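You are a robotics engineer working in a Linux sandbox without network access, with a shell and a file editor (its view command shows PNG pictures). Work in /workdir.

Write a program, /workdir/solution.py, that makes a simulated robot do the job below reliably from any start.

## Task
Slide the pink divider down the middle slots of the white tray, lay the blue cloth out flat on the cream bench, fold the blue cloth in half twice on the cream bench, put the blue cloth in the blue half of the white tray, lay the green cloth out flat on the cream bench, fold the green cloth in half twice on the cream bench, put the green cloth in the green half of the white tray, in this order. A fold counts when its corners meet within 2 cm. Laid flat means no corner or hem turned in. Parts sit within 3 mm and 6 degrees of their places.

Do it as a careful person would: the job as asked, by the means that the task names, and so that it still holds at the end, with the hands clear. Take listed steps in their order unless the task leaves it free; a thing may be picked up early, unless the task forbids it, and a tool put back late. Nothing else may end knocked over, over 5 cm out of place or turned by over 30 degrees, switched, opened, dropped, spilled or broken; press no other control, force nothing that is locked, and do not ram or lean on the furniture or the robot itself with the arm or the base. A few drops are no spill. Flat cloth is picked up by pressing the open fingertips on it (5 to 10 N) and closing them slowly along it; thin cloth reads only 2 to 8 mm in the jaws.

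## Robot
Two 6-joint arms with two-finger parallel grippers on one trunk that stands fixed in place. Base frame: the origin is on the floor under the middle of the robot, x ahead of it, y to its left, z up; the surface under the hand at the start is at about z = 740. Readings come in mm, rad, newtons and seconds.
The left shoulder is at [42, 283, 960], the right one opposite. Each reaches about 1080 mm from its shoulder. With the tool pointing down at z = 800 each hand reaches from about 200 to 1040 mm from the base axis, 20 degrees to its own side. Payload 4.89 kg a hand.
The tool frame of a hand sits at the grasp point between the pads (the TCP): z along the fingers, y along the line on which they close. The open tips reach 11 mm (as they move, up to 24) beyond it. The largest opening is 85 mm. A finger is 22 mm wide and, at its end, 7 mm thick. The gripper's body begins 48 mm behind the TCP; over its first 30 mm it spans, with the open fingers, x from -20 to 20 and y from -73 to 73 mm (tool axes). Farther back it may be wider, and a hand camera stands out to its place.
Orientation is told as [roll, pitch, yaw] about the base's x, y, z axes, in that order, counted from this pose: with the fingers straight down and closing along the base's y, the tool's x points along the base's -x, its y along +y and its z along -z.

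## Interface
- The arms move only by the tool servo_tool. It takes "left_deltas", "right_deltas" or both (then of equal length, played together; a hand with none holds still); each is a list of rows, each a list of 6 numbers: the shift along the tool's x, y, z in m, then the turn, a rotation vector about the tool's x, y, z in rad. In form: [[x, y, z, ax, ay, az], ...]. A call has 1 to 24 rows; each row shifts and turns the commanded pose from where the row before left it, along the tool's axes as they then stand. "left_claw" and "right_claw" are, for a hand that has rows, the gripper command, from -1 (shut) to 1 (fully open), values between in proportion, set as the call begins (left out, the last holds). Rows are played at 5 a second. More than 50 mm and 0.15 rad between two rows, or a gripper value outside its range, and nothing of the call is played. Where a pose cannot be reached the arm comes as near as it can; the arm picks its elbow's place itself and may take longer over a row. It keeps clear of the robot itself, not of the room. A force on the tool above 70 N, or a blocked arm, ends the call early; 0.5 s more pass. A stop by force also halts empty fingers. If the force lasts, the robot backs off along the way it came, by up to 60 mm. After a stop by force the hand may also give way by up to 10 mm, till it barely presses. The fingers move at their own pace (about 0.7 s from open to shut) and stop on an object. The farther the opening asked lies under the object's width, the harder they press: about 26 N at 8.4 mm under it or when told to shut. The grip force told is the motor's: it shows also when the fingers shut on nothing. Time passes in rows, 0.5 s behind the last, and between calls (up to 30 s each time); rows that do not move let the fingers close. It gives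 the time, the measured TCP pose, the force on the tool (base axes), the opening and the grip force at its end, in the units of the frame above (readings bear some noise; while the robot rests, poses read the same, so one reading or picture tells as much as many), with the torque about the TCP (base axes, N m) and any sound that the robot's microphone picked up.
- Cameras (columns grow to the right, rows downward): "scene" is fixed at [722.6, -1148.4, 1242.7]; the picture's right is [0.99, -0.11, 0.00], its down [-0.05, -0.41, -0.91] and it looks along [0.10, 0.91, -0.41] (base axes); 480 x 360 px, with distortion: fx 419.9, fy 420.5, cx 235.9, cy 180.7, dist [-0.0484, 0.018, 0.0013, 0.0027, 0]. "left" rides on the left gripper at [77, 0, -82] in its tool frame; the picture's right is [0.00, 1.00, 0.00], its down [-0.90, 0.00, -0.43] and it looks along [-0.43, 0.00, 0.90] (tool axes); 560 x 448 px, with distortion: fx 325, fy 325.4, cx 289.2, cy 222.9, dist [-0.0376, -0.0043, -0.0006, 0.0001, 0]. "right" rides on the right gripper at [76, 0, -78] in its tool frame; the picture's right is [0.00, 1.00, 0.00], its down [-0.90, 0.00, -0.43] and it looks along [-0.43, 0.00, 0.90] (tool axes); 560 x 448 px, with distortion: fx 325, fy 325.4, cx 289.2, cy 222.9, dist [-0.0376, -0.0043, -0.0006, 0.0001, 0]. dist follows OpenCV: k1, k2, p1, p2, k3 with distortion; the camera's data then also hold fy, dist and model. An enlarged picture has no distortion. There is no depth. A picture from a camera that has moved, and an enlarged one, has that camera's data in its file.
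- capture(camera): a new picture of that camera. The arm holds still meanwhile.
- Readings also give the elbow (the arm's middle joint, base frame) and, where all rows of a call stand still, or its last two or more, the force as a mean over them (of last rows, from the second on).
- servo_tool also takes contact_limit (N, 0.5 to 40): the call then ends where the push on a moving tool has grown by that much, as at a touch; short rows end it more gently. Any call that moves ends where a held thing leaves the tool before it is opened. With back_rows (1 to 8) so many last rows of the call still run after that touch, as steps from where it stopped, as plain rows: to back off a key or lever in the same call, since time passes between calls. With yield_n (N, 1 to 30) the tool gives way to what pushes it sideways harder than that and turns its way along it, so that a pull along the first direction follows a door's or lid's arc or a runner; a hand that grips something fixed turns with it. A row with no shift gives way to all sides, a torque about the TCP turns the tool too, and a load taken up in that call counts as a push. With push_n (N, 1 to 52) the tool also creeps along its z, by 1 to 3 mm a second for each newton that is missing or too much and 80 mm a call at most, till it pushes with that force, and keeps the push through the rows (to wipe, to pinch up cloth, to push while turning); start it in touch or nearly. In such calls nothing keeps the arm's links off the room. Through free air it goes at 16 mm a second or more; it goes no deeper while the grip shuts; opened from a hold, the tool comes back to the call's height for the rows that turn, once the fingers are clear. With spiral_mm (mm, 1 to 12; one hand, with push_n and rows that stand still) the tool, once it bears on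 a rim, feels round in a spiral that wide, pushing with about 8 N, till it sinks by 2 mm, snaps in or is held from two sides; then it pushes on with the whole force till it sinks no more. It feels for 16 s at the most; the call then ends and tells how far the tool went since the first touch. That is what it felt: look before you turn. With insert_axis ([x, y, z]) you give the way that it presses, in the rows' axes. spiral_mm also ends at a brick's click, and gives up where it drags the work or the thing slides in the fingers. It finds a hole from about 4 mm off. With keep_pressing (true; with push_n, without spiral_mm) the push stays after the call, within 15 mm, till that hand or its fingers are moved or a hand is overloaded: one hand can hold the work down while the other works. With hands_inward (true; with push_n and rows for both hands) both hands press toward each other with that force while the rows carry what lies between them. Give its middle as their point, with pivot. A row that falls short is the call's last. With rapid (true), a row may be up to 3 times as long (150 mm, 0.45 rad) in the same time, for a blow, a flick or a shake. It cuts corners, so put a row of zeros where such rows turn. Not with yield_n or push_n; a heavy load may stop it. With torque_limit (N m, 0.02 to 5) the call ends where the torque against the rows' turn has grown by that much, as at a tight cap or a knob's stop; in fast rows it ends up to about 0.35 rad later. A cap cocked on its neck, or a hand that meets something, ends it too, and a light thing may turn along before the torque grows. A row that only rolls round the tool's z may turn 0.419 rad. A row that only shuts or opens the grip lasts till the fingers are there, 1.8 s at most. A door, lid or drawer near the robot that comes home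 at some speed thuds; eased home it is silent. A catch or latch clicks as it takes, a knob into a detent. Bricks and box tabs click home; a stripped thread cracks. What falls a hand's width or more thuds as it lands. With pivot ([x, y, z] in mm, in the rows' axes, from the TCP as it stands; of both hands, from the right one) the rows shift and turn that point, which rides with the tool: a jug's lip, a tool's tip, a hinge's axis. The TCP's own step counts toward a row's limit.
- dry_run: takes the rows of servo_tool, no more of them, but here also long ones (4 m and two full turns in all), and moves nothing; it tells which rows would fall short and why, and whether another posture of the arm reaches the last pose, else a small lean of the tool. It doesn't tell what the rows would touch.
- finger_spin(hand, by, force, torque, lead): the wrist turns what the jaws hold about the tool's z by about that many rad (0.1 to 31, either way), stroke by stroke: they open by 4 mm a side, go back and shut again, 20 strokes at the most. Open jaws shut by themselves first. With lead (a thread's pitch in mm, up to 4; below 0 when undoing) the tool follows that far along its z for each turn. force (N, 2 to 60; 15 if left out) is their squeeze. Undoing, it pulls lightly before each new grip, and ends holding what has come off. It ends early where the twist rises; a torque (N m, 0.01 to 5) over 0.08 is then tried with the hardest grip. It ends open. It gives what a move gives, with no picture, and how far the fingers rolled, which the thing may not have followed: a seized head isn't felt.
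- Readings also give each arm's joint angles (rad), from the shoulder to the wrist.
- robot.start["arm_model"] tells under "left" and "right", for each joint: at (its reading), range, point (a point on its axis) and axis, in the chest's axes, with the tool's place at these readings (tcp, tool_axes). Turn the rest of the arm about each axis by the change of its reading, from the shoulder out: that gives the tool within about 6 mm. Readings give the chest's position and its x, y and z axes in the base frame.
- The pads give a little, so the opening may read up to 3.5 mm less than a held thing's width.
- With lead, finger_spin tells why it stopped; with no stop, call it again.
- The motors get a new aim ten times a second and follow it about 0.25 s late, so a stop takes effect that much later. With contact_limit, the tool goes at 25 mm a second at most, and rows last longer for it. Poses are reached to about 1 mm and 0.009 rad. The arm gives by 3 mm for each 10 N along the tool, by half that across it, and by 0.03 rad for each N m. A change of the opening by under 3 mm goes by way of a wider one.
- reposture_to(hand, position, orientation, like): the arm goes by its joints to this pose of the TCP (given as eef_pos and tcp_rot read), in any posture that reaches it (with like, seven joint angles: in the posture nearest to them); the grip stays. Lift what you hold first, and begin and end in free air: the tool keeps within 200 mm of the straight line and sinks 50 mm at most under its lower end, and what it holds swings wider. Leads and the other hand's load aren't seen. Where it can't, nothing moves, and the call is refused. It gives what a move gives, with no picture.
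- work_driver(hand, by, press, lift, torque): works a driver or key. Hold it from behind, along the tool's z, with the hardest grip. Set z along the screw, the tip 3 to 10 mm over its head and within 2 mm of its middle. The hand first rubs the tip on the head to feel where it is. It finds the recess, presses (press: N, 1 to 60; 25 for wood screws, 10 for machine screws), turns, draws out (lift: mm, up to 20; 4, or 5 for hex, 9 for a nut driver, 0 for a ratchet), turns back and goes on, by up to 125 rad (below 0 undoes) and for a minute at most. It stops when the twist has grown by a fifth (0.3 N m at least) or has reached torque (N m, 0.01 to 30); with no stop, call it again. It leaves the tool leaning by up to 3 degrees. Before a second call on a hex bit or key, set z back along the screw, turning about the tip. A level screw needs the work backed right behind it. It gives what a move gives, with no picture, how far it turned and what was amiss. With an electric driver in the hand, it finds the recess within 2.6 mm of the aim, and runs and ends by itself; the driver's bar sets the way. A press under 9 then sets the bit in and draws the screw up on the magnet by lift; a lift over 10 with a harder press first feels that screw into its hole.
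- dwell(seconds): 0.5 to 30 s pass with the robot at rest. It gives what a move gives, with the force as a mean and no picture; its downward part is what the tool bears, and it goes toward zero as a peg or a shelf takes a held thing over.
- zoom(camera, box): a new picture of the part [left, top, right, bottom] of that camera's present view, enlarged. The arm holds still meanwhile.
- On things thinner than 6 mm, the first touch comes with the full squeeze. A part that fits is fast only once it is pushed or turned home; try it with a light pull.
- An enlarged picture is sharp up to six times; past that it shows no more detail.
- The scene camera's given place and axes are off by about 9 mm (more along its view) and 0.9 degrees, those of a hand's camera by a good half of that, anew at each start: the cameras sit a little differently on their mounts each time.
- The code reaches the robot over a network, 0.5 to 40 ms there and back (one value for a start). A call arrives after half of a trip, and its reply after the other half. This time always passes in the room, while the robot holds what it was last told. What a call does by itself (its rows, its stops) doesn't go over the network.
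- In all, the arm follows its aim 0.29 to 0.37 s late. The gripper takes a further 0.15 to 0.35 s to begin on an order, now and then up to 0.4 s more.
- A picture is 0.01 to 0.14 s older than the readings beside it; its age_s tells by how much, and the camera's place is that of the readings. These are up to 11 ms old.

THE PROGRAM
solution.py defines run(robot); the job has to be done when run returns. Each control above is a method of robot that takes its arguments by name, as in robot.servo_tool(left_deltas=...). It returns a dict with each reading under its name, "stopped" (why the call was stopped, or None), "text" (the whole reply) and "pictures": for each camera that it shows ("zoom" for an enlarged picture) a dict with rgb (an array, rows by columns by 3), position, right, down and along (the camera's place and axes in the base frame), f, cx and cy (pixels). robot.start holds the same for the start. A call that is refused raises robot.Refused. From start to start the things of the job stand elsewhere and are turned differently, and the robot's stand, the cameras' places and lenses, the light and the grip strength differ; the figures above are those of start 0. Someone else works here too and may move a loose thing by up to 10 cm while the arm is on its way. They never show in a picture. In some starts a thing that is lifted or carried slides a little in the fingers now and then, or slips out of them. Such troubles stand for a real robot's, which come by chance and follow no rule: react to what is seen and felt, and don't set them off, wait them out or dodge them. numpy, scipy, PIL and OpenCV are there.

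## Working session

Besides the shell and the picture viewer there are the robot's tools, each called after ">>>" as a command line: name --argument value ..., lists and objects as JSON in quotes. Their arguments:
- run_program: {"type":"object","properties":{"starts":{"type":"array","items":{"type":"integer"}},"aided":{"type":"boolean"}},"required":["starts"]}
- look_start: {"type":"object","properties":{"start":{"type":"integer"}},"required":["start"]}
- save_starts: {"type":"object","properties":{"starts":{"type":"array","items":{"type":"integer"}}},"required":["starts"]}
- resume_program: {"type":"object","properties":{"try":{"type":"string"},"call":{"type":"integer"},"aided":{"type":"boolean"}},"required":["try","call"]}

Start 0 reads:
time_s: 0.0
left_eef_pos: [652.2, 208.8, 1025.6]
left_tcp_rot: [0.0, 0.0, 0.0]
left_ft_force: [1.0, 0.6, -0.8]
left_wrist_torque: [0.03, -0.01, 0.01]
left_gripper_width: 85.2
left_grip_force: 0.0
left_joint angles: [0.127, 0.321, 0.0, 1.496, 1.817, 1.571, 0.127]
left_elbow: [191.0, 395.8, 1360.8]
right_eef_pos: [531.1, -179.7, 1037.4]
right_tcp_rot: [0.0, 0.0, 0.0]
right_ft_force: [-0.4, 0.7, -0.2]
right_wrist_torque: [0.0, 0.01, 0.0]
right_gripper_width: 85.3
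right_grip_force: 0.0
right_joint angles: [0.216, 0.079, 0.0, 1.761, 1.841, 1.571, 0.216]
right_elbow: [89.7, -408.0, 1385.0]
chest position: [0.0, 0.0, 960.1]
chest axes: [[1.0, 0.0, 0.0], [0.0, 1.0, 0.0], [0.0, 0.0, 1.0]]
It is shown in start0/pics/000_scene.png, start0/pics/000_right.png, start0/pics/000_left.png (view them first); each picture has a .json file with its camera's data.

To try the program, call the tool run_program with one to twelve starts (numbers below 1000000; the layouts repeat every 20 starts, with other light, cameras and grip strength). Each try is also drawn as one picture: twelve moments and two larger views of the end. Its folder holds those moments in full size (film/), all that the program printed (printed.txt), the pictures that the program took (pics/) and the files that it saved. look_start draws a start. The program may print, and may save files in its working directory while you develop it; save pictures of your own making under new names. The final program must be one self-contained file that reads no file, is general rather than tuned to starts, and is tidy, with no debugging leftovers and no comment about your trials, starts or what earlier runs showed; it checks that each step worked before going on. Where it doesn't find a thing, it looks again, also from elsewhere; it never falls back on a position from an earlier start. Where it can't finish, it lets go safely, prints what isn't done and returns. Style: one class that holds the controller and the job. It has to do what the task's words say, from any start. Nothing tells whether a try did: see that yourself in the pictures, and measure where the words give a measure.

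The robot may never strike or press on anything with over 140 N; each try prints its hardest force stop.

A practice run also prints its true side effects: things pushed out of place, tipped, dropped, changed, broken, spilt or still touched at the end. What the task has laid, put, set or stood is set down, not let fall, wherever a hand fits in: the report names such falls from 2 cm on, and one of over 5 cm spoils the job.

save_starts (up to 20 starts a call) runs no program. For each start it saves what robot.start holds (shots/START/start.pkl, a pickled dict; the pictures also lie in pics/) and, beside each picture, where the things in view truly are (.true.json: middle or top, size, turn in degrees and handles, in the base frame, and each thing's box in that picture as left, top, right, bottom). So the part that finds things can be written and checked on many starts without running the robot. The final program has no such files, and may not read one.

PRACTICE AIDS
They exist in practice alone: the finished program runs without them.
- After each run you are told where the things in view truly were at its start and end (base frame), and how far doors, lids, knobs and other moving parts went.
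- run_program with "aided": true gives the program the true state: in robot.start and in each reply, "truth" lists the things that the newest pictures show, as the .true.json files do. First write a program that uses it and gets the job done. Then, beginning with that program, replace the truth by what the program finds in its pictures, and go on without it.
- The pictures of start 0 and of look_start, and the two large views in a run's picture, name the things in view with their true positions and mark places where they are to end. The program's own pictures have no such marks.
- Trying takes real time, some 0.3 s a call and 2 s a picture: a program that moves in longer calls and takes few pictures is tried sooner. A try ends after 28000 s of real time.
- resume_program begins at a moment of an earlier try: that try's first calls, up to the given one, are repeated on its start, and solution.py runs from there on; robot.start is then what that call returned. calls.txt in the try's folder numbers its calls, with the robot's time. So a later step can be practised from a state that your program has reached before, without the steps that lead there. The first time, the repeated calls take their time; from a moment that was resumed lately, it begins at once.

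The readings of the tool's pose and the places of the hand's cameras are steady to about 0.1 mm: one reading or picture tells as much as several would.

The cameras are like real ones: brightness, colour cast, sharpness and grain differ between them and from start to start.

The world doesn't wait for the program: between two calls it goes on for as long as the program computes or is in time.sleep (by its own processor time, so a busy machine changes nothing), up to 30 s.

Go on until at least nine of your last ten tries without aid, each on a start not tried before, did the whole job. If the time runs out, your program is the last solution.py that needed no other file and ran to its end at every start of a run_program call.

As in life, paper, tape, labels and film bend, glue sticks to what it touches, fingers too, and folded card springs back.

```bash
cd /workdir; ls -laR . | head -60; nproc; free -g; python3 -c "import cv2, scipy, numpy; print(cv2.__version__, scipy.__version__, numpy.__version__)"; for f in start0/pics/*.json; do echo $f; cat $f; echo; done
```

```text
.:
total 16
drwxr-xr-x  4 agent agent 4096 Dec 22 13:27 .
drwxr-xr-x 22 root  root  4096 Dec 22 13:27 ..
drwxr-xr-x  2 agent agent 4096 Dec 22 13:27 pics
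drwxr-xr-x  3 agent agent 4096 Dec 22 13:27 start0

./pics:
total 8
drwxr-xr-x 2 agent agent 4096 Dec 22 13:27 .
drwxr-xr-x 4 agent agent 4096 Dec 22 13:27 ..

./start0:
total 12
drwxr-xr-x 3 agent agent 4096 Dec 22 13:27 .
drwxr-xr-x 4 agent agent 4096 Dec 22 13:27 ..
drwxr-xr-x 2 agent agent 4096 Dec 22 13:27 pics

./start0/pics:
total 760
drwxr-xr-x 2 agent agent   4096 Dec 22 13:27 .
drwxr-xr-x 3 agent agent   4096 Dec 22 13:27 ..
-rw-r--r-- 1 agent agent    270 Jan  1  1970 000_left.json
-rw-r--r-- 1 agent agent 270637 Jan  1  1970 000_left.png
-rw-r--r-- 1 agent agent    274 Jan  1  1970 000_right.json
-rw-r--r-- 1 agent agent 273964 Jan  1  1970 000_right.png
-rw-r--r-- 1 agent agent    275 Jan  1  1970 000_scene.json
-rw-r--r-- 1 agent agent 207510 Jan  1  1970 000_scene.png
2
               total        used        free      shared  buff/cache   available
Mem:               3           0           3           0           0           3
Swap:              0           0           0
4.12.0 1.16.1 2.3.5
start0/pics/000_left.json
{"position": [575.8, 208.3, 1106.3], "right": [-0.0002, 1.0, 0.0003], "down": [0.9035, 0.0, 0.4286], "along": [0.4286, 0.0003, -0.9035], "f": 325.0, "cx": 289.2, "cy": 222.9, "fy": 325.4, "dist": [-0.0376, -0.0043, -0.0006, 0.0001, 0], "model": "radial", "age_s": 0.127}
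start0/pics/000_right.json
{"position": [455.6, -180.0, 1115.7], "right": [-0.0004, 1.0, 0.0001], "down": [0.9034, 0.0003, 0.4287], "along": [0.4287, 0.0003, -0.9034], "f": 325.0, "cx": 289.2, "cy": 222.9, "fy": 325.4, "dist": [-0.0376, -0.0043, -0.0006, 0.0001, 0], "model": "radial", "age_s": 0.109}
start0/pics/000_scene.json
{"position": [722.6, -1148.4, 1242.7], "right": [0.9939, -0.1104, 0.0], "down": [-0.0454, -0.4091, -0.9114], "along": [0.1006, 0.9058, -0.4116], "f": 419.9, "cx": 235.9, "cy": 180.7, "fy": 420.5, "dist": [-0.0484, 0.018, 0.0013, 0.0027, 0], "model": "radial", "age_s": 0.122}
```

View /workdir/start0/pics/000_scene.png

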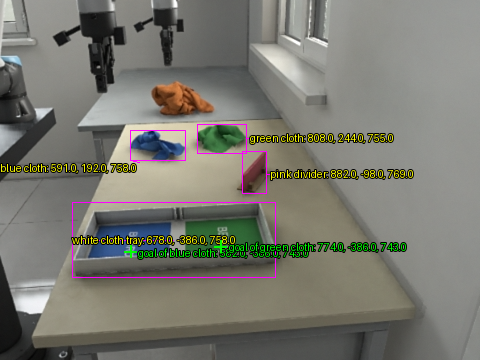

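View /workdir/start0/pics/000_right.png

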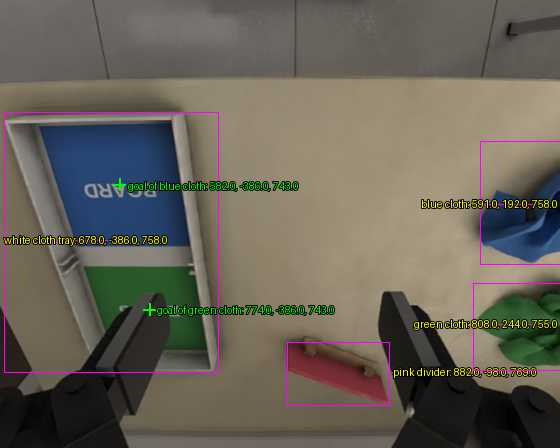

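View /workdir/start0/pics/000_left.png

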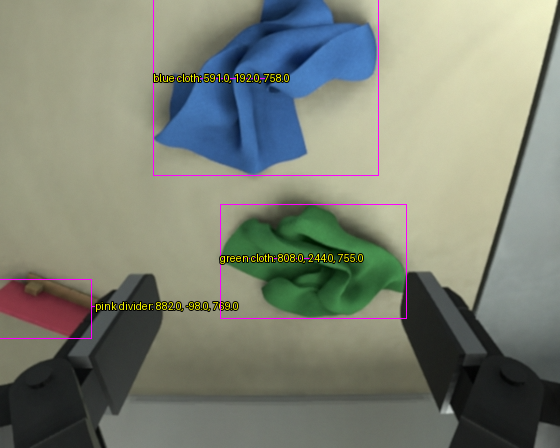

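>>> save_starts --starts '[0,1,2,3,4,5,6,7,8,9,10,11,12,13,14,15,16,17,18,19]'

```text
shots/0: start.pkl, pics/000_scene.true.json, pics/000_right.true.json, pics/000_left.true.json
shots/1: start.pkl, pics/000_scene.true.json, pics/000_right.true.json, pics/000_left.true.json
shots/2: start.pkl, pics/000_scene.true.json, pics/000_right.true.json, pics/000_left.true.json
shots/3: start.pkl, pics/000_scene.true.json, pics/000_right.true.json, pics/000_left.true.json
shots/4: start.pkl, pics/000_scene.true.json, pics/000_right.true.json, pics/000_left.true.json
shots/5: start.pkl, pics/000_scene.true.json, pics/000_right.true.json, pics/000_left.true.json
shots/6: start.pkl, pics/000_scene.true.json, pics/000_right.true.json, pics/000_left.true.json
shots/7: start.pkl, pics/000_scene.true.json, pics/000_right.true.json, pics/000_left.true.json
shots/8: start.pkl, pics/000_scene.true.json, pics/000_right.true.json, pics/000_left.true.json
shots/9: start.pkl, pics/000_scene.true.json, pics/000_right.true.json, pics/000_left.true.json
shots/10: start.pkl, pics/000_scene.true.json, pics/000_right.true.json, pics/000_left.true.json
shots/11: start.pkl, pics/000_scene.true.json, pics/000_right.true.json, pics/000_left.true.json
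shots/12: start.pkl, pics/000_scene.true.json, pics/000_right.true.json, pics/000_left.true.json
shots/13: start.pkl, pics/000_scene.true.json, pics/000_right.true.json, pics/000_left.true.json
shots/14: start.pkl, pics/000_scene.true.json, pics/000_right.true.json, pics/000_left.true.json
shots/15: start.pkl, pics/000_scene.true.json, pics/000_right.true.json, pics/000_left.true.json
shots/16: start.pkl, pics/000_scene.true.json, pics/000_right.true.json, pics/000_left.true.json
shots/17: start.pkl, pics/000_scene.true.json, pics/000_right.true.json, pics/000_left.true.json
shots/18: start.pkl, pics/000_scene.true.json, pics/000_right.true.json, pics/000_left.true.json
shots/19: start.pkl, pics/000_scene.true.json, pics/000_right.true.json, pics/000_left.true.json
```

```bash
cd /workdir; ls -R shots/0; cat shots/0/pics/000_scene.true.json; echo; python3 -c "
import pickle
s=pickle.load(open('shots/0/start.pkl','rb'))
for k,v in s.items():
    if k=='pictures':
        for c,p in v.items(): print(c,{a:(b if a!='rgb' else (b.shape,b.dtype)) for a,b in p.items()})
    else: print(k,repr(v))
"
```

```text
shots/0:
pics
start.pkl

shots/0/pics:
000_left.json
000_left.png
000_left.true.json
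000_right.json
000_right.png
000_right.true.json
000_scene.json
000_scene.png
000_scene.true.json
{"time_s": 0.0, "things": [{"name": "pink divider", "centre": [882.0, -98.0, 769.0], "size": [178.0, 8.0, 50.0], "yaw": -117.0, "tilt": 0, "foot_top_z": [744.0, 794.0], "box": [242, 151, 266, 193]}, {"name": "blue cloth", "centre": [591.0, 192.0, 758.0], "corners": [[504.0, 197.0, 743.0], [645.0, 73.0, 770.0], [692.0, 172.0, 748.0], [570.0, 300.0, 745.0]], "top_z": 796.0, "own_corners": [[541.0, 289.0, 742.0], [538.0, 195.0, 741.0], [585.0, 93.0, 741.0], [669.0, 233.0, 742.0]], "lies_open": 0.31, "box": [130, 130, 185, 160]}, {"name": "cream bench", "top": [768.0, -76.0, 740.0], "size": [1098.0, 620.0], "yaw": -90.0}, {"name": "blue half of the white tray", "top": [582.0, -386.0, 743.0], "size": [176.0, 176.0], "yaw": -90.0}, {"name": "green cloth", "centre": [808.0, 244.0, 755.0], "corners": [[731.0, 222.0, 778.0], [809.0, 119.0, 741.0], [899.0, 269.0, 746.0], [850.0, 372.0, 741.0]], "top_z": 788.0, "own_corners": [[793.0, 214.0, 745.0], [809.0, 119.0, 741.0], [855.0, 172.0, 741.0], [855.0, 356.0, 741.0]], "lies_open": 0.37, "box": [197, 124, 246, 153]}, {"name": "green half of the white tray", "top": [774.0, -386.0, 743.0], "size": [176.0, 176.0], "yaw": -90.0}, {"name": "white cloth tray", "centre": [678.0, -386.0, 758.0], "size": [188.0, 380.0, 36.0], "yaw": -90.0, "tilt": 0, "foot_top_z": [740.0, 776.0], "box": [72, 202, 275, 277]}]}
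stopped None
text 'time_s: 0.0\nleft_eef_pos: [652.2, 208.8, 1025.6]\nleft_tcp_rot: [0.0, 0.0, 0.0]\nleft_ft_force: [1.0, 0.6, -0.8]\nleft_wrist_torque: [0.03, -0.01, 0.01]\nleft_gripper_width: 85.2\nleft_grip_force: 0.0\nleft_joint angles: [0.127, 0.321, 0.0, 1.496, 1.817, 1.571, 0.127]\nleft_elbow: [191.0, 395.8, 1360.8]\nright_eef_pos: [531.1, -179.7, 1037.4]\nright_tcp_rot: [0.0, 0.0, 0.0]\nright_ft_force: [-0.4, 0.7, -0.2]\nright_wrist_torque: [0.0, 0.01, 0.0]\nright_gripper_width: 85.3\nright_grip_force: 0.0\nright_joint angles: [0.216, 0.079, 0.0, 1.761, 1.841, 1.571, 0.216]\nright_elbow: [89.7, -408.0, 1385.0]\nchest position: [0.0, 0.0, 960.1]\nchest axes: [[1.0, 0.0, 0.0], [0.0, 1.0, 0.0], [0.0, 0.0, 1.0]]'
time_s 0.0
left_eef_pos [652.2, 208.8, 1025.6]
left_tcp_rot [0.0, 0.0, 0.0]
left_ft_force [1.0, 0.6, -0.8]
left_wrist_torque [0.03, -0.01, 0.01]
left_gripper_width 85.2
left_grip_force 0.0
left_joint angles [0.127, 0.321, 0.0, 1.496, 1.817, 1.571, 0.127]
left_elbow [191.0, 395.8, 1360.8]
right_eef_pos [531.1, -179.7, 1037.4]
right_tcp_rot [0.0, 0.0, 0.0]
right_ft_force [-0.4, 0.7, -0.2]
right_wrist_torque [0.0, 0.01, 0.0]
right_gripper_width 85.3
right_grip_force 0.0
right_joint angles [0.216, 0.079, 0.0, 1.761, 1.841, 1.571, 0.216]
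right_elbow [89.7, -408.0, 1385.0]
chest position [0.0, 0.0, 960.1]
chest axes [[1.0, 0.0, 0.0], [0.0, 1.0, 0.0], [0.0, 0.0, 1.0]]
scene {'position': array([  722.6, -1148.4,  1242.7]), 'right': array([ 0.9939, -0.1104,  0.    ]), 'down': array([-0.0454, -0.4091, -0.9114]), 'along': array([ 0.1006,  0.9058, -0.4116]), 'f': 419.9, 'cx': 235.9, 'cy': 180.7, 'fy': 420.5, 'dist': array([-0.0484,  0.018 ,  0.0013,  0.0027,  0.    ]), 'model': 'radial', 'age_s': 0.122, 'rgb': ((360, 480, 3), dtype('uint8'))}
right {'position': array([ 455.6, -180. , 1115.7]), 'right': array([-4.e-04,  1.e+00,  1.e-04]), 'down': array([9.034e-01, 3.000e-04, 4.287e-01]), 'along': array([ 4.287e-01,  3.000e-04, -9.034e-01]), 'f': 325.0, 'cx': 289.2, 'cy': 222.9, 'fy': 325.4, 'dist': array([-0.0376, -0.0043, -0.0006,  0.0001,  0.    ]), 'model': 'radial', 'age_s': 0.109, 'rgb': ((448, 560, 3), dtype('uint8'))}
left {'position': array([ 575.8,  208.3, 1106.3]), 'right': array([-2.e-04,  1.e+00,  3.e-04]), 'down': array([0.9035, 0.    , 0.4286]), 'along': array([ 4.286e-01,  3.000e-04, -9.035e-01]), 'f': 325.0, 'cx': 289.2, 'cy': 222.9, 'fy': 325.4, 'dist': array([-0.0376, -0.0043, -0.0006,  0.0001,  0.    ]), 'model': 'radial', 'age_s': 0.127, 'rgb': ((448, 560, 3), dtype('uint8'))}
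arm_model {'left': {'at': [0.12793, 0.32132, 0.0, 1.49575, 1.81724, 1.5708, 0.12793], 'range': [[-2.96706, 2.96706], [-1.65806, 1.95477], [0.0, 0.0], [0.03491, 2.86234], [-1.15192, 4.76475], [-2.96706, 2.96706], [-3.05433, 3.05433]], 'point': [[60.0, 420.0, 0.0], [42.4, 283.1, 0.0], [42.4, 283.1, 0.0], [192.3, 395.9, 403.2], [569.3, 347.4, 307.6], [553.1, 221.5, 307.6], [652.3, 208.7, 207.6]], 'axis': [[0.0, 0.0, -1.0], [0.1276, 0.9918, 0.0], [0.0, 0.0, 0.0], [0.1276, 0.9918, 0.0], [-0.1276, -0.9918, 0.0], [0.9918, -0.1276, 0.0], [0.0, 0.0, 1.0]], 'slides': [False, False, False, False, False, False, False], 'tcp': [652.3, 208.7, 65.6], 'tool_axes': [[-1.0, 0.0, 0.0], [0.0, 1.0, 0.0], [0.0, 0.0, -1.0]]}, 'right': {'at': [0.21572, 0.07941, 0.0, 1.76121, 1.84062, 1.5708, 0.21572], 'range': [[-2.96706, 2.96706], [-1.65806, 1.95477], [0.0, 0.0], [0.03491, 2.86234], [-1.15192, 4.76475], [-2.96706, 2.96706], [-3.05433, 3.05433]], 'point': [[60.0, -420.0, 0.0], [30.5, -285.2, 0.0], [30.5, -285.2, 0.0], [91.4, -406.0, 423.7], [460.5, -325.1, 319.2], [433.3, -201.0, 319.2], [531.0, -179.6, 219.2]], 'axis': [[0.0, 0.0, 1.0], [-0.2141, 0.9768, 0.0], [0.0, 0.0, 0.0], [-0.2141, 0.9768, 0.0], [0.2141, -0.9768, 0.0], [-0.9768, -0.2141, -0.0002], [0.0002, 0.0, -1.0]], 'slides': [False, False, False, False, False, False, False], 'tcp': [531.0, -179.6, 77.2], 'tool_axes': [[-1.0, 0.0, -0.0002], [0.0, 1.0, 0.0], [0.0002, 0.0, -1.0]]}}
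```

```bash
cd /workdir; mkdir -p view; python3 -c "
import pickle, json, numpy as np, cv2
ims=[]
for i in range(20):
    s=pickle.load(open(f'shots/{i}/start.pkl','rb'))
    t=json.load(open(f'shots/{i}/pics/000_scene.true.json'))
    print(i, s['left_eef_pos'], s['right_eef_pos'], s['pictures']['scene']['position'], s.get('chest position'))
    print('   ',t)
    im=s['pictures']['scene']['rgb'][:,:,::-1].copy(); cv2.putText(im,str(i),(5,25),0,0.9,(0,255,255),2); ims.append(im)
for k in range(2):
    sub=ims[k*10:k*10+10]+[ims[0]*0]*2
    cv2.imwrite(f'view/scenes{k}.png',np.vstack([np.hstack(sub[r*4:r*4+4]) for r in range(3)]))
" | cut -c1-900 | head -12
```

```text
0 [652.2, 208.8, 1025.6] [531.1, -179.7, 1037.4] [  722.6 -1148.4  1242.7] [0.0, 0.0, 960.1]
    {'time_s': 0.0, 'things': [{'name': 'pink divider', 'centre': [882.0, -98.0, 769.0], 'size': [178.0, 8.0, 50.0], 'yaw': -117.0, 'tilt': 0, 'foot_top_z': [744.0, 794.0], 'box': [242, 151, 266, 193]}, {'name': 'blue cloth', 'centre': [591.0, 192.0, 758.0], 'corners': [[504.0, 197.0, 743.0], [645.0, 73.0, 770.0], [692.0, 172.0, 748.0], [570.0, 300.0, 745.0]], 'top_z': 796.0, 'own_corners': [[541.0, 289.0, 742.0], [538.0, 195.0, 741.0], [585.0, 93.0, 741.0], [669.0, 233.0, 742.0]], 'lies_open': 0.31, 'box': [130, 130, 185, 160]}, {'name': 'cream bench', 'top': [768.0, -76.0, 740.0], 'size': [1098.0, 620.0], 'yaw': -90.0}, {'name': 'blue half of the white tray', 'top': [582.0, -386.0, 743.0], 'size': [176.0, 176.0], 'yaw': -90.0}, {'name': 'green cloth', 'centre': [808.0, 244.0, 755.0], 'corners': [[731.0, 222.0, 778.0], [809.0, 119.0, 741.0], [899.0, 269.0, 746.0], [850.0, 372.0, 741.0]]
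1 [598.9, 217.1, 1012.1] [631.3, -361.2, 994.8] [ -22.  -890.1 1155.8] [0.1, -0.1, 960.0]
    {'time_s': 0.0, 'things': [{'name': 'pink divider', 'centre': [885.0, -176.0, 769.0], 'size': [178.0, 8.0, 50.0], 'yaw': -54.0, 'tilt': 0, 'foot_top_z': [744.0, 794.0], 'box': [238, 182, 288, 198]}, {'name': 'blue cloth', 'centre': [591.0, 192.0, 758.0], 'corners': [[504.0, 197.0, 743.0], [645.0, 73.0, 770.0], [692.0, 172.0, 748.0], [570.0, 300.0, 745.0]], 'top_z': 796.0, 'own_corners': [[541.0, 289.0, 742.0], [538.0, 195.0, 741.0], [585.0, 93.0, 741.0], [669.0, 233.0, 742.0]], 'lies_open': 0.31, 'box': [113, 179, 168, 201]}, {'name': 'cream bench', 'top': [768.0, -76.0, 740.0], 'size': [1098.0, 620.0], 'yaw': -90.0}, {'name': 'blue half of the white tray', 'top': [582.0, -386.0, 743.0], 'size': [176.0, 176.0], 'yaw': -90.0}, {'name': 'green cloth', 'centre': [808.0, 244.0, 755.0], 'corners': [[731.0, 222.0, 778.0], [809.0, 119.0, 741.0], [899.0, 269.0, 746.0], [850.0, 372.0, 741.0]]
2 [511.4, 230.0, 1059.7] [530.2, -182.5, 1015.3] [  733.7 -1156.6  1213.8] [0.1, 0.1, 960.0]
    {'time_s': 0.0, 'things': [{'name': 'pink divider', 'centre': [886.0, -69.0, 769.0], 'size': [178.0, 8.0, 50.0], 'yaw': -53.0, 'tilt': 0, 'foot_top_z': [744.0, 794.0], 'box': [224, 164, 273, 199]}, {'name': 'blue cloth', 'centre': [591.0, 192.0, 758.0], 'corners': [[504.0, 197.0, 743.0], [645.0, 73.0, 770.0], [692.0, 172.0, 748.0], [570.0, 300.0, 745.0]], 'top_z': 796.0, 'own_corners': [[541.0, 289.0, 742.0], [538.0, 195.0, 741.0], [585.0, 93.0, 741.0], [669.0, 233.0, 742.0]], 'lies_open': 0.31, 'box': [121, 144, 178, 174]}, {'name': 'cream bench', 'top': [768.0, -76.0, 740.0], 'size': [1098.0, 620.0], 'yaw': -90.0}, {'name': 'blue half of the white tray', 'top': [582.0, -386.0, 743.0], 'size': [176.0, 176.0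], 'yaw': -90.0}, {'name': 'green cloth', 'centre': [808.0, 244.0, 755.0], 'corners': [[731.0, 222.0, 778.0], [809.0, 119.0, 741.0], [899.0, 269.0, 746.0], [850.0, 372.0, 741.0]],
3 [681.4, 319.2, 1046.4] [682.6, -297.9, 1024.7] [ 261.7  895.3 1251.7] [-0.1, 0.1, 960.0]
    {'time_s': 0.0, 'things': [{'name': 'pink divider', 'centre': [910.0, -86.0, 769.0], 'size': [178.0, 8.0, 50.0], 'yaw': -82.0, 'tilt': 0, 'foot_top_z': [744.0, 794.0], 'box': [158, 135, 182, 167]}, {'name': 'blue cloth', 'centre': [591.0, 192.0, 758.0], 'corners': [[504.0, 197.0, 743.0], [645.0, 73.0, 770.0], [692.0, 172.0, 748.0], [570.0, 300.0, 745.0]], 'top_z': 796.0, 'own_corners': [[541.0, 290.0, 742.0], [538.0, 196.0, 741.0], [584.0, 94.0, 741.0], [669.0, 233.0, 742.0]], 'lies_open': 0.31, 'box': [187, 185, 253, 246]}, {'name': 'cream bench', 'top': [768.0, -76.0, 740.0], 'size': [1098.0, 620.0], 'yaw': -90.0}, {'name': 'blue half of the white tray', 'top': [582.0, -386.0, 743.0], 'size': [176.0, 176.0], 'yaw': -90.0}, {'name': 'green cloth', 'centre': [808.0, 245.0, 755.0], 'corners': [[731.0, 223.0, 778.0], [809.0, 119.0, 741.0], [899.0, 270.0, 746.0], [850.0, 372.0, 741.0]],
4 [583.4, 289.6, 1081.2] [658.1, -357.1, 1068.0] [  754.4 -1177.   1121.2] [-0.0, -0.1, 960.0]
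    {'time_s': 0.0, 'things': [{'name': 'pink divider', 'centre': [907.0, -119.0, 769.0], 'size': [178.0, 8.0, 50.0], 'yaw': -115.0, 'tilt': 0, 'foot_top_z': [744.0, 794.0], 'box': [248, 171, 271, 209]}, {'name': 'blue cloth', 'centre': [591.0, 192.0, 758.0], 'corners': [[504.0, 197.0, 743.0], [645.0, 73.0, 770.0], [692.0, 172.0, 748.0], [570.0, 300.0, 745.0]], 'top_z': 796.0, 'own_corners': [[541.0, 290.0, 742.0], [538.0, 196.0, 741.0], [584.0, 94.0, 741.0], [669.0, 233.0, 742.0]], 'lies_open': 0.31, 'box': [122, 152, 180, 179]}, {'name': 'cream bench', 'top': [768.0, -76.0, 740.0], 'size': [1098.0, 620.0], 'yaw': -90.0}, {'name': 'blue half of the white tray', 'top': [582.0, -386.0, 743.0], 'size': [176.0, 176.0], 'yaw': -90.0}, {'name': 'green cloth', 'centre': [808.0, 245.0, 755.0], 'corners': [[731.0, 223.0, 778.0], [809.0, 119.0, 741.0], [899.0, 270.0, 746.0], [850.0, 372.0, 741.0]
5 [580.6, 294.3, 988.6] [520.5, -208.0, 1051.8] [  930.9 -1130.   1227.9] [-0.1, -0.1, 959.8]
    {'time_s': 0.0, 'things': [{'name': 'pink divider', 'centre': [869.0, -150.0, 769.0], 'size': [178.0, 8.0, 50.0], 'yaw': -118.0, 'tilt': 0, 'foot_top_z': [744.0, 794.0], 'box': [252, 158, 288, 196]}, {'name': 'blue cloth', 'centre': [591.0, 192.0, 758.0], 'corners': [[504.0, 197.0, 743.0], [645.0, 73.0, 770.0], [692.0, 172.0, 748.0], [570.0, 300.0, 745.0]], 'top_z': 796.0, 'own_corners': [[541.0, 289.0, 742.0], [538.0, 195.0, 741.0], [585.0, 93.0, 741.0], [669.0, 233.0, 742.0]], 'lies_open': 0.31, 'box': [184, 125, 229, 152]}, {'name': 'cream bench', 'top': [768.0, -76.0, 740.0], 'size': [1098.0, 620.0], 'yaw': -90.0}, {'name': 'blue half of the white tray', 'top': [582.0, -386.0, 743.0], 'size': [176.0, 176.0], 'yaw': -90.0}, {'name': 'green cloth', 'centre': [808.0, 244.0, 755.0], 'corners':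 [[731.0, 222.0, 778.0], [809.0, 119.0, 741.0], [899.0, 269.0, 746.0], [850.0, 372.0, 741.0]Exception ignored on flushing sys.stdout:
BrokenPipeError: [Errno 32] Broken pipe
```

```bash
cd /workdir; python3 -c "
import pickle, json, numpy as np, cv2
ims=[]
for i in range(20):
    s=pickle.load(open(f'shots/{i}/start.pkl','rb'))
    T={}
    for c in ['scene','left','right']:
        for t in json.load(open(f'shots/{i}/pics/000_{c}.true.json'))['things']: T[t['name']]=t
    print(i, s['left_eef_pos'], s['left_tcp_rot'], s['right_eef_pos'], s['pictures']['scene']['position'])
    for n,t in T.items():
        if 'half' in n: continue
        print('    ',n,t.get('centre',t.get('top')),t.get('size',''),t.get('yaw',''),t.get('lies_open',''),t.get('own_corners',''))
    im=s['pictures']['scene']['rgb'][:,:,::-1].copy(); cv2.putText(im,str(i),(5,25),0,0.9,(0,255,255),2); ims.append(im)
for k in range(2):
    sub=ims[k*10:k*10+10]+[ims[0]*0]*2
    cv2.imwrite(f'view/scenes{k}.png',np.vstack([np.hstack(sub[r*4:r*4+4]) for r in range(3)]))
"
```

```text
0 [652.2, 208.8, 1025.6] [0.0, 0.0, 0.0] [531.1, -179.7, 1037.4] [  722.6 -1148.4  1242.7]
     pink divider [882.0, -98.0, 769.0] [178.0, 8.0, 50.0] -117.0  
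     blue cloth [591.0, 192.0, 758.0]   0.31 [[541.0, 289.0, 742.0], [538.0, 195.0, 741.0], [585.0, 93.0, 741.0], [669.0, 233.0, 742.0]]
     cream bench [768.0, -76.0, 740.0] [1098.0, 620.0] -90.0  
     green cloth [808.0, 244.0, 755.0]   0.37 [[793.0, 214.0, 745.0], [809.0, 119.0, 741.0], [855.0, 172.0, 741.0], [855.0, 356.0, 741.0]]
     white cloth tray [678.0, -386.0, 758.0] [188.0, 380.0, 36.0] -90.0  
1 [598.9, 217.1, 1012.1] [0.0, 0.0, 0.0] [631.3, -361.2, 994.8] [ -22.  -890.1 1155.8]
     pink divider [885.0, -176.0, 769.0] [178.0, 8.0, 50.0] -54.0  
     blue cloth [591.0, 192.0, 758.0]   0.31 [[541.0, 289.0, 742.0], [538.0, 195.0, 741.0], [585.0, 93.0, 741.0], [669.0, 233.0, 742.0]]
     cream bench [768.0, -76.0, 740.0] [1098.0, 620.0] -90.0  
     green cloth [808.0, 244.0, 755.0]   0.37 [[793.0, 214.0, 745.0], [809.0, 119.0, 741.0], [855.0, 172.0, 741.0], [855.0, 356.0, 741.0]]
     white cloth tray [678.0, -386.0, 758.0] [188.0, 380.0, 36.0] -90.0  
     wooden stand [885.0, -176.0, 749.0] [140.0, 50.0, 18.0] -54.0  
2 [511.4, 230.0, 1059.7] [0.0, 0.0, 0.0] [530.2, -182.5, 1015.3] [  733.7 -1156.6  1213.8]
     pink divider [886.0, -69.0, 769.0] [178.0, 8.0, 50.0] -53.0  
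     blue cloth [591.0, 192.0, 758.0]   0.31 [[541.0, 289.0, 742.0], [538.0, 195.0, 741.0], [585.0, 93.0, 741.0], [669.0, 233.0, 742.0]]
     cream bench [768.0, -76.0, 740.0] [1098.0, 620.0] -90.0  
     green cloth [808.0, 244.0, 755.0]   0.37 [[793.0, 214.0, 745.0], [809.0, 119.0, 741.0], [855.0, 172.0, 741.0], [855.0, 356.0, 741.0]]
     white cloth tray [678.0, -386.0, 758.0] [188.0, 380.0, 36.0] -90.0  
3 [681.4, 319.2, 1046.4] [0.0, 0.0, 0.0] [682.6, -297.9, 1024.7] [ 261.7  895.3 1251.7]
     pink divider [910.0, -86.0, 769.0] [178.0, 8.0, 50.0] -82.0  
     blue cloth [591.0, 192.0, 758.0]   0.31 [[541.0, 290.0, 742.0], [538.0, 196.0, 741.0], [584.0, 94.0, 741.0], [669.0, 233.0, 742.0]]
     cream bench [768.0, -76.0, 740.0] [1098.0, 620.0] -90.0  
     green cloth [808.0, 245.0, 755.0]   0.37 [[793.0, 214.0, 745.0], [809.0, 119.0, 741.0], [855.0, 172.0, 741.0], [855.0, 357.0, 741.0]]
     white cloth tray [678.0, -386.0, 758.0] [188.0, 380.0, 36.0] -90.0  
     wooden stand [910.0, -86.0, 749.0] [140.0, 50.0, 18.0] -82.0  
     orange club t-shirt [671.0, 648.0, 785.0]   0.14 [[630.0, 577.0, 742.0], [656.0, 616.0, 741.0], [789.0, 590.0, 745.0], [702.0, 583.0, 744.0]]
4 [583.4, 289.6, 1081.2] [0.0, 0.0, 0.001] [658.1, -357.1, 1068.0] [  754.4 -1177.   1121.2]
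     pink divider [907.0, -119.0, 769.0] [178.0, 8.0, 50.0] -115.0  
     blue cloth [591.0, 192.0, 758.0]   0.31 [[541.0, 290.0, 742.0], [538.0, 196.0, 741.0], [584.0, 94.0, 741.0], [669.0, 233.0, 742.0]]
     cream bench [768.0, -76.0, 740.0] [1098.0, 620.0] -90.0  
     green cloth [808.0, 245.0, 755.0]   0.37 [[793.0, 214.0, 745.0], [809.0, 119.0, 741.0], [855.0, 172.0, 741.0], [855.0, 357.0, 741.0]]
     white cloth tray [678.0, -386.0, 758.0] [188.0, 380.0, 36.0] -90.0  
5 [580.6, 294.3, 988.6] [0.0, 0.0, 0.0] [520.5, -208.0, 1051.8] [  930.9 -1130.   1227.9]
     pink divider [869.0, -150.0, 769.0] [178.0, 8.0, 50.0] -118.0  
     blue cloth [591.0, 192.0, 758.0]   0.31 [[541.0, 289.0, 742.0], [538.0, 195.0, 741.0], [585.0, 93.0, 741.0], [669.0, 233.0, 742.0]]
     cream bench [768.0, -76.0, 740.0] [1098.0, 620.0] -90.0  
     green cloth [808.0, 244.0, 755.0]   0.37 [[793.0, 214.0, 745.0], [809.0, 119.0, 741.0], [855.0, 172.0, 741.0], [855.0, 356.0, 741.0]]
     white cloth tray [678.0, -386.0, 758.0] [188.0, 380.0, 36.0] -90.0  
     orange club t-shirt [671.0, 648.0, 785.0]   0.14 [[630.0, 577.0, 742.0], [657.0, 615.0, 741.0], [790.0, 589.0, 745.0], [702.0, 582.0, 744.0]]
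6 [578.0, 207.4, 1039.5] [0.0, 0.0, 0.002] [675.8, -301.3, 1061.0] [ 421.7  955.7 1247.6]
     pink divider [834.0, 20.0, 769.0] [178.0, 8.0, 50.0] -71.0  
     blue cloth [591.0, 192.0, 758.0]   0.31 [[541.0, 290.0, 742.0], [538.0, 196.0, 741.0], [584.0, 94.0, 741.0], [669.0, 233.0, 742.0]]
     cream bench [768.0, -76.0, 740.0] [1098.0, 620.0] -90.0  
     green cloth [808.0, 245.0, 755.0]   0.37 [[793.0, 214.0, 745.0], [809.0, 119.0, 741.0], [855.0, 172.0, 741.0], [855.0, 357.0, 741.0]]
     white cloth tray [678.0, -386.0, 758.0] [188.0, 380.0, 36.0] -90.0  
     wooden stand [834.0, 20.0, 749.0] [140.0, 50.0, 18.0] -71.0  
7 [510.7, 230.9, 1009.7] [0.0, 0.0, 0.0] [595.9, -222.5, 1015.0] [  861.4 -1173.   1090.5]
     pink divider [902.0, -150.0, 769.0] [178.0, 8.0, 50.0] -94.0  
     blue cloth [591.0, 192.0, 758.0]   0.31 [[541.0, 289.0, 742.0], [538.0, 195.0, 741.0], [585.0, 93.0, 741.0], [669.0, 233.0, 742.0]]
     cream bench [768.0, -76.0, 740.0] [1098.0, 620.0] -90.0  
     green cloth [808.0, 244.0, 755.0]   0.37 [[793.0, 214.0, 745.0], [809.0, 119.0, 741.0], [855.0, 172.0, 741.0], [855.0, 356.0, 741.0]]
     white cloth tray [678.0, -386.0, 758.0] [188.0, 380.0, 36.0] -90.0  
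     wooden stand [902.0, -150.0, 749.0] [140.0, 50.0, 18.0] -94.0  
8 [596.4, 193.2, 991.1] [0.0, 0.0, 0.0] [640.1, -314.5, 1079.5] [  475.  -1105.6  1291.3]
     pink divider [887.0, -18.0, 769.0] [178.0, 8.0, 50.0] -70.0  
     blue cloth [591.0, 192.0, 758.0]   0.31 [[541.0, 290.0, 742.0], [538.0, 196.0, 741.0], [584.0, 94.0, 741.0], [669.0, 233.0, 742.0]]
     cream bench [768.0, -76.0, 740.0] [1098.0, 620.0] -90.0  
     green cloth [808.0, 245.0, 755.0]   0.37 [[793.0, 214.0, 745.0], [809.0, 119.0, 741.0], [855.0, 172.0, 741.0], [855.0, 357.0, 741.0]]
     white cloth tray [678.0, -386.0, 758.0] [188.0, 380.0, 36.0] -90.0  
     wooden stand [887.0, -18.0, 749.0] [140.0, 50.0, 18.0] -70.0  
9 [524.6, 197.8, 1034.0] [0.0, 0.0, 0.0] [536.3, -254.3, 1011.4] [  792.1 -1121.8  1311.4]
     pink divider [888.0, -93.0, 769.0] [178.0, 8.0, 50.0] -53.0  
     blue cloth [591.0, 192.0, 758.0]   0.31 [[541.0, 289.0, 742.0], [538.0, 195.0, 741.0], [585.0, 93.0, 741.0], [669.0, 233.0, 742.0]]
     cream bench [768.0, -76.0, 740.0] [1098.0, 620.0] -90.0  
     green cloth [808.0, 244.0, 755.0]   0.37 [[793.0, 214.0, 745.0], [809.0, 119.0, 741.0], [855.0, 172.0, 741.0], [855.0, 356.0, 741.0]]
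     white cloth tray [678.0, -386.0, 758.0] [188.0, 380.0, 36.0] -90.0  
10 [508.3, 236.6, 1034.9] [0.0, 0.0, 0.0] [571.9, -255.6, 985.6] [ 123.8 -987.9 1201.6]
     pink divider [883.0, 18.0, 769.0] [178.0, 8.0, 50.0] -77.0  
     blue cloth [591.0, 192.0, 758.0]   0.31 [[541.0, 289.0, 742.0], [538.0, 195.0, 741.0], [585.0, 93.0, 741.0], [669.0, 233.0, 742.0]]
     cream bench [768.0, -76.0, 740.0] [1098.0, 620.0] -90.0  
     green cloth [808.0, 244.0, 755.0]   0.37 [[793.0, 214.0, 745.0], [809.0, 119.0, 741.0], [855.0, 172.0, 741.0], [855.0, 356.0, 741.0]]
     white cloth tray [678.0, -386.0, 758.0] [188.0, 380.0, 36.0] -90.0  
11 [676.1, 318.4, 1074.3] [0.0, 0.0, 0.0] [526.8, -191.7, 1021.3] [ -31.5 -879.5 1162. ]
     pink divider [896.0, -152.0, 769.0] [178.0, 8.0, 50.0] -107.0  
     blue cloth [591.0, 192.0, 758.0]   0.31 [[541.0, 289.0, 742.0], [538.0, 195.0, 741.0], [585.0, 93.0, 741.0], [669.0, 233.0, 742.0]]
     cream bench [768.0, -76.0, 740.0] [1098.0, 620.0] -90.0  
     green cloth [808.0, 244.0, 755.0]   0.37 [[793.0, 214.0, 745.0], [809.0, 119.0, 741.0], [855.0, 172.0, 741.0], [855.0, 356.0, 741.0]]
     white cloth tray [678.0, -386.0, 758.0] [188.0, 380.0, 36.0] -90.0  
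     orange club t-shirt [671.0, 648.0, 785.0]   0.14 [[630.0, 577.0, 742.0], [657.0, 615.0, 741.0], [790.0, 589.0, 745.0], [702.0, 582.0, 744.0]]
12 [531.7, 177.2, 1060.2] [0.0, 0.0, 0.0] [706.4, -367.0, 998.0] [ 166.3  826.4 1299.6]
     pink divider [897.0, -122.0, 769.0] [178.0, 8.0, 50.0] -71.0  
     blue cloth [591.0, 192.0, 758.0]   0.31 [[541.0, 290.0, 742.0], [538.0, 196.0, 741.0], [584.0, 94.0, 741.0], [669.0, 233.0, 742.0]]
     cream bench [768.0, -76.0, 740.0] [1098.0, 620.0] -90.0  
     green cloth [808.0, 245.0, 755.0]   0.37 [[793.0, 214.0, 745.0], [809.0, 119.0, 741.0], [855.0, 172.0, 741.0], [855.0, 357.0, 741.0]]
     white cloth tray [678.0, -386.0, 758.0] [188.0, 380.0, 36.0] -90.0  
     wooden stand [897.0, -122.0, 749.0] [140.0, 50.0, 18.0] -71.0  
13 [533.4, 172.8, 1082.6] [0.0, 0.0, 0.0] [571.4, -231.7, 1052.1] [  392.3 -1128.6  1134.4]
     pink divider [865.0, -55.0, 769.0] [178.0, 8.0, 50.0] -103.0  
     blue cloth [591.0, 192.0, 758.0]   0.31 [[541.0, 289.0, 742.0], [538.0, 195.0, 741.0], [585.0, 93.0, 741.0], [669.0, 233.0, 742.0]]
     cream bench [768.0, -76.0, 740.0] [1098.0, 620.0] -90.0  
     green cloth [808.0, 244.0, 755.0]   0.37 [[793.0, 214.0, 745.0], [809.0, 119.0, 741.0], [855.0, 172.0, 741.0], [855.0, 356.0, 741.0]]
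     white cloth tray [678.0, -386.0, 758.0] [188.0, 380.0, 36.0] -90.0  
14 [620.2, 273.3, 1024.3] [0.0, 0.0, 0.0] [617.9, -218.9, 985.6] [  624.6 -1131.6  1283.8]
     pink divider [899.0, -42.0, 769.0] [178.0, 8.0, 50.0] -65.0  
     blue cloth [591.0, 192.0, 758.0]   0.31 [[541.0, 289.0, 742.0], [538.0, 195.0, 741.0], [585.0, 93.0, 741.0], [669.0, 233.0, 742.0]]
     cream bench [768.0, -76.0, 740.0] [1098.0, 620.0] -90.0  
     green cloth [808.0, 244.0, 755.0]   0.37 [[793.0, 214.0, 745.0], [809.0, 119.0, 741.0], [855.0, 172.0, 741.0], [855.0, 356.0, 741.0]]
     white cloth tray [678.0, -386.0, 758.0] [188.0, 380.0, 36.0] -90.0  
     wooden stand [899.0, -42.0, 749.0] [140.0, 50.0, 18.0] -65.0  
     orange club t-shirt [671.0, 648.0, 785.0]   0.14 [[630.0, 577.0, 742.0], [657.0, 615.0, 741.0], [790.0, 589.0, 745.0], [702.0, 582.0, 744.0]]
15 [528.2, 187.8, 997.7] [0.0, 0.0, 0.0] [584.2, -329.2, 1087.1] [  90.1 -900.2 1354.3]
     pink divider [904.0, -150.0, 769.0] [178.0, 8.0, 50.0] -108.0  
     blue cloth [591.0, 192.0, 758.0]   0.31 [[541.0, 290.0, 742.0], [538.0, 196.0, 741.0], [584.0, 94.0, 741.0], [669.0, 233.0, 742.0]]
     cream bench [768.0, -76.0, 740.0] [1098.0, 620.0] -90.0  
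     green cloth [808.0, 245.0, 755.0]   0.37 [[793.0, 214.0, 745.0], [809.0, 119.0, 741.0], [855.0, 172.0, 741.0], [855.0, 357.0, 741.0]]
     white cloth tray [678.0, -386.0, 758.0] [188.0, 380.0, 36.0] -90.0  
16 [615.6, 211.3, 1060.0] [0.0, 0.0, 0.0] [605.6, -326.6, 1014.7] [  64.3  814.1 1134.4]
     pink divider [868.0, -56.0, 769.0] [178.0, 8.0, 50.0] -105.0  
     blue cloth [591.0, 192.0, 758.0]   0.31 [[541.0, 290.0, 742.0], [538.0, 196.0, 741.0], [584.0, 94.0, 741.0], [669.0, 233.0, 742.0]]
     cream bench [768.0, -76.0, 740.0] [1098.0, 620.0] -90.0  
     green cloth [808.0, 245.0, 755.0]   0.37 [[793.0, 214.0, 745.0], [809.0, 119.0, 741.0], [855.0, 172.0, 741.0], [855.0, 357.0, 741.0]]
     white cloth tray [678.0, -386.0, 758.0] [188.0, 380.0, 36.0] -90.0  
17 [533.9, 261.4, 1013.0] [0.0, 0.0, 0.0] [515.7, -219.7, 1086.9] [  976.6 -1145.4  1072. ]
     pink divider [871.0, -9.0, 769.0] [178.0, 8.0, 50.0] -120.0  
     blue cloth [591.0, 192.0, 758.0]   0.31 [[541.0, 289.0, 742.0], [538.0, 195.0, 741.0], [585.0, 93.0, 741.0], [669.0, 233.0, 742.0]]
     cream bench [768.0, -76.0, 740.0] [1098.0, 620.0] -90.0  
     green cloth [808.0, 244.0, 755.0]   0.37 [[793.0, 214.0, 745.0], [809.0, 119.0, 741.0], [855.0, 172.0, 741.0], [855.0, 356.0, 741.0]]
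     white cloth tray [678.0, -386.0, 758.0] [188.0, 380.0, 36.0] -90.0  
18 [533.3, 173.0, 980.4] [0.0, 0.0, 0.0] [526.4, -192.2, 1055.9] [ 118.5  831.2 1205.6]
     pink divider [857.0, 8.0, 769.0] [178.0, 8.0, 50.0] -75.0  
     blue cloth [591.0, 192.0, 758.0]   0.31 [[541.0, 289.0, 742.0], [538.0, 195.0, 741.0], [585.0, 93.0, 741.0], [669.0, 233.0, 742.0]]
     cream bench [768.0, -76.0, 740.0] [1098.0, 620.0] -90.0  
     green cloth [808.0, 244.0, 755.0]   0.37 [[793.0, 214.0, 745.0], [809.0, 119.0, 741.0], [855.0, 172.0, 741.0], [855.0, 356.0, 741.0]]
     white cloth tray [678.0, -386.0, 758.0] [188.0, 380.0, 36.0] -90.0  
     wooden stand [857.0, 8.0, 749.0] [140.0, 50.0, 18.0] -75.0  
19 [674.2, 226.6, 1043.0] [0.0, 0.0, 0.0] [578.9, -265.9, 1023.9] [  359.4 -1120.   1125. ]
     pink divider [870.0, -97.0, 769.0] [178.0, 8.0, 50.0] -83.0  
     blue cloth [591.0, 192.0, 758.0]   0.31 [[541.0, 289.0, 742.0], [538.0, 195.0, 741.0], [585.0, 93.0, 741.0], [669.0, 233.0, 742.0]]
     cream bench [768.0, -76.0, 740.0] [1098.0, 620.0] -90.0  
     green cloth [808.0, 244.0, 755.0]   0.37 [[793.0, 214.0, 745.0], [809.0, 119.0, 741.0], [855.0, 172.0, 741.0], [855.0, 356.0, 741.0]]
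     white cloth tray [678.0, -386.0, 758.0] [188.0, 380.0, 36.0] -90.0  
     wooden stand [870.0, -97.0, 749.0] [140.0, 50.0, 18.0] -83.0  
```

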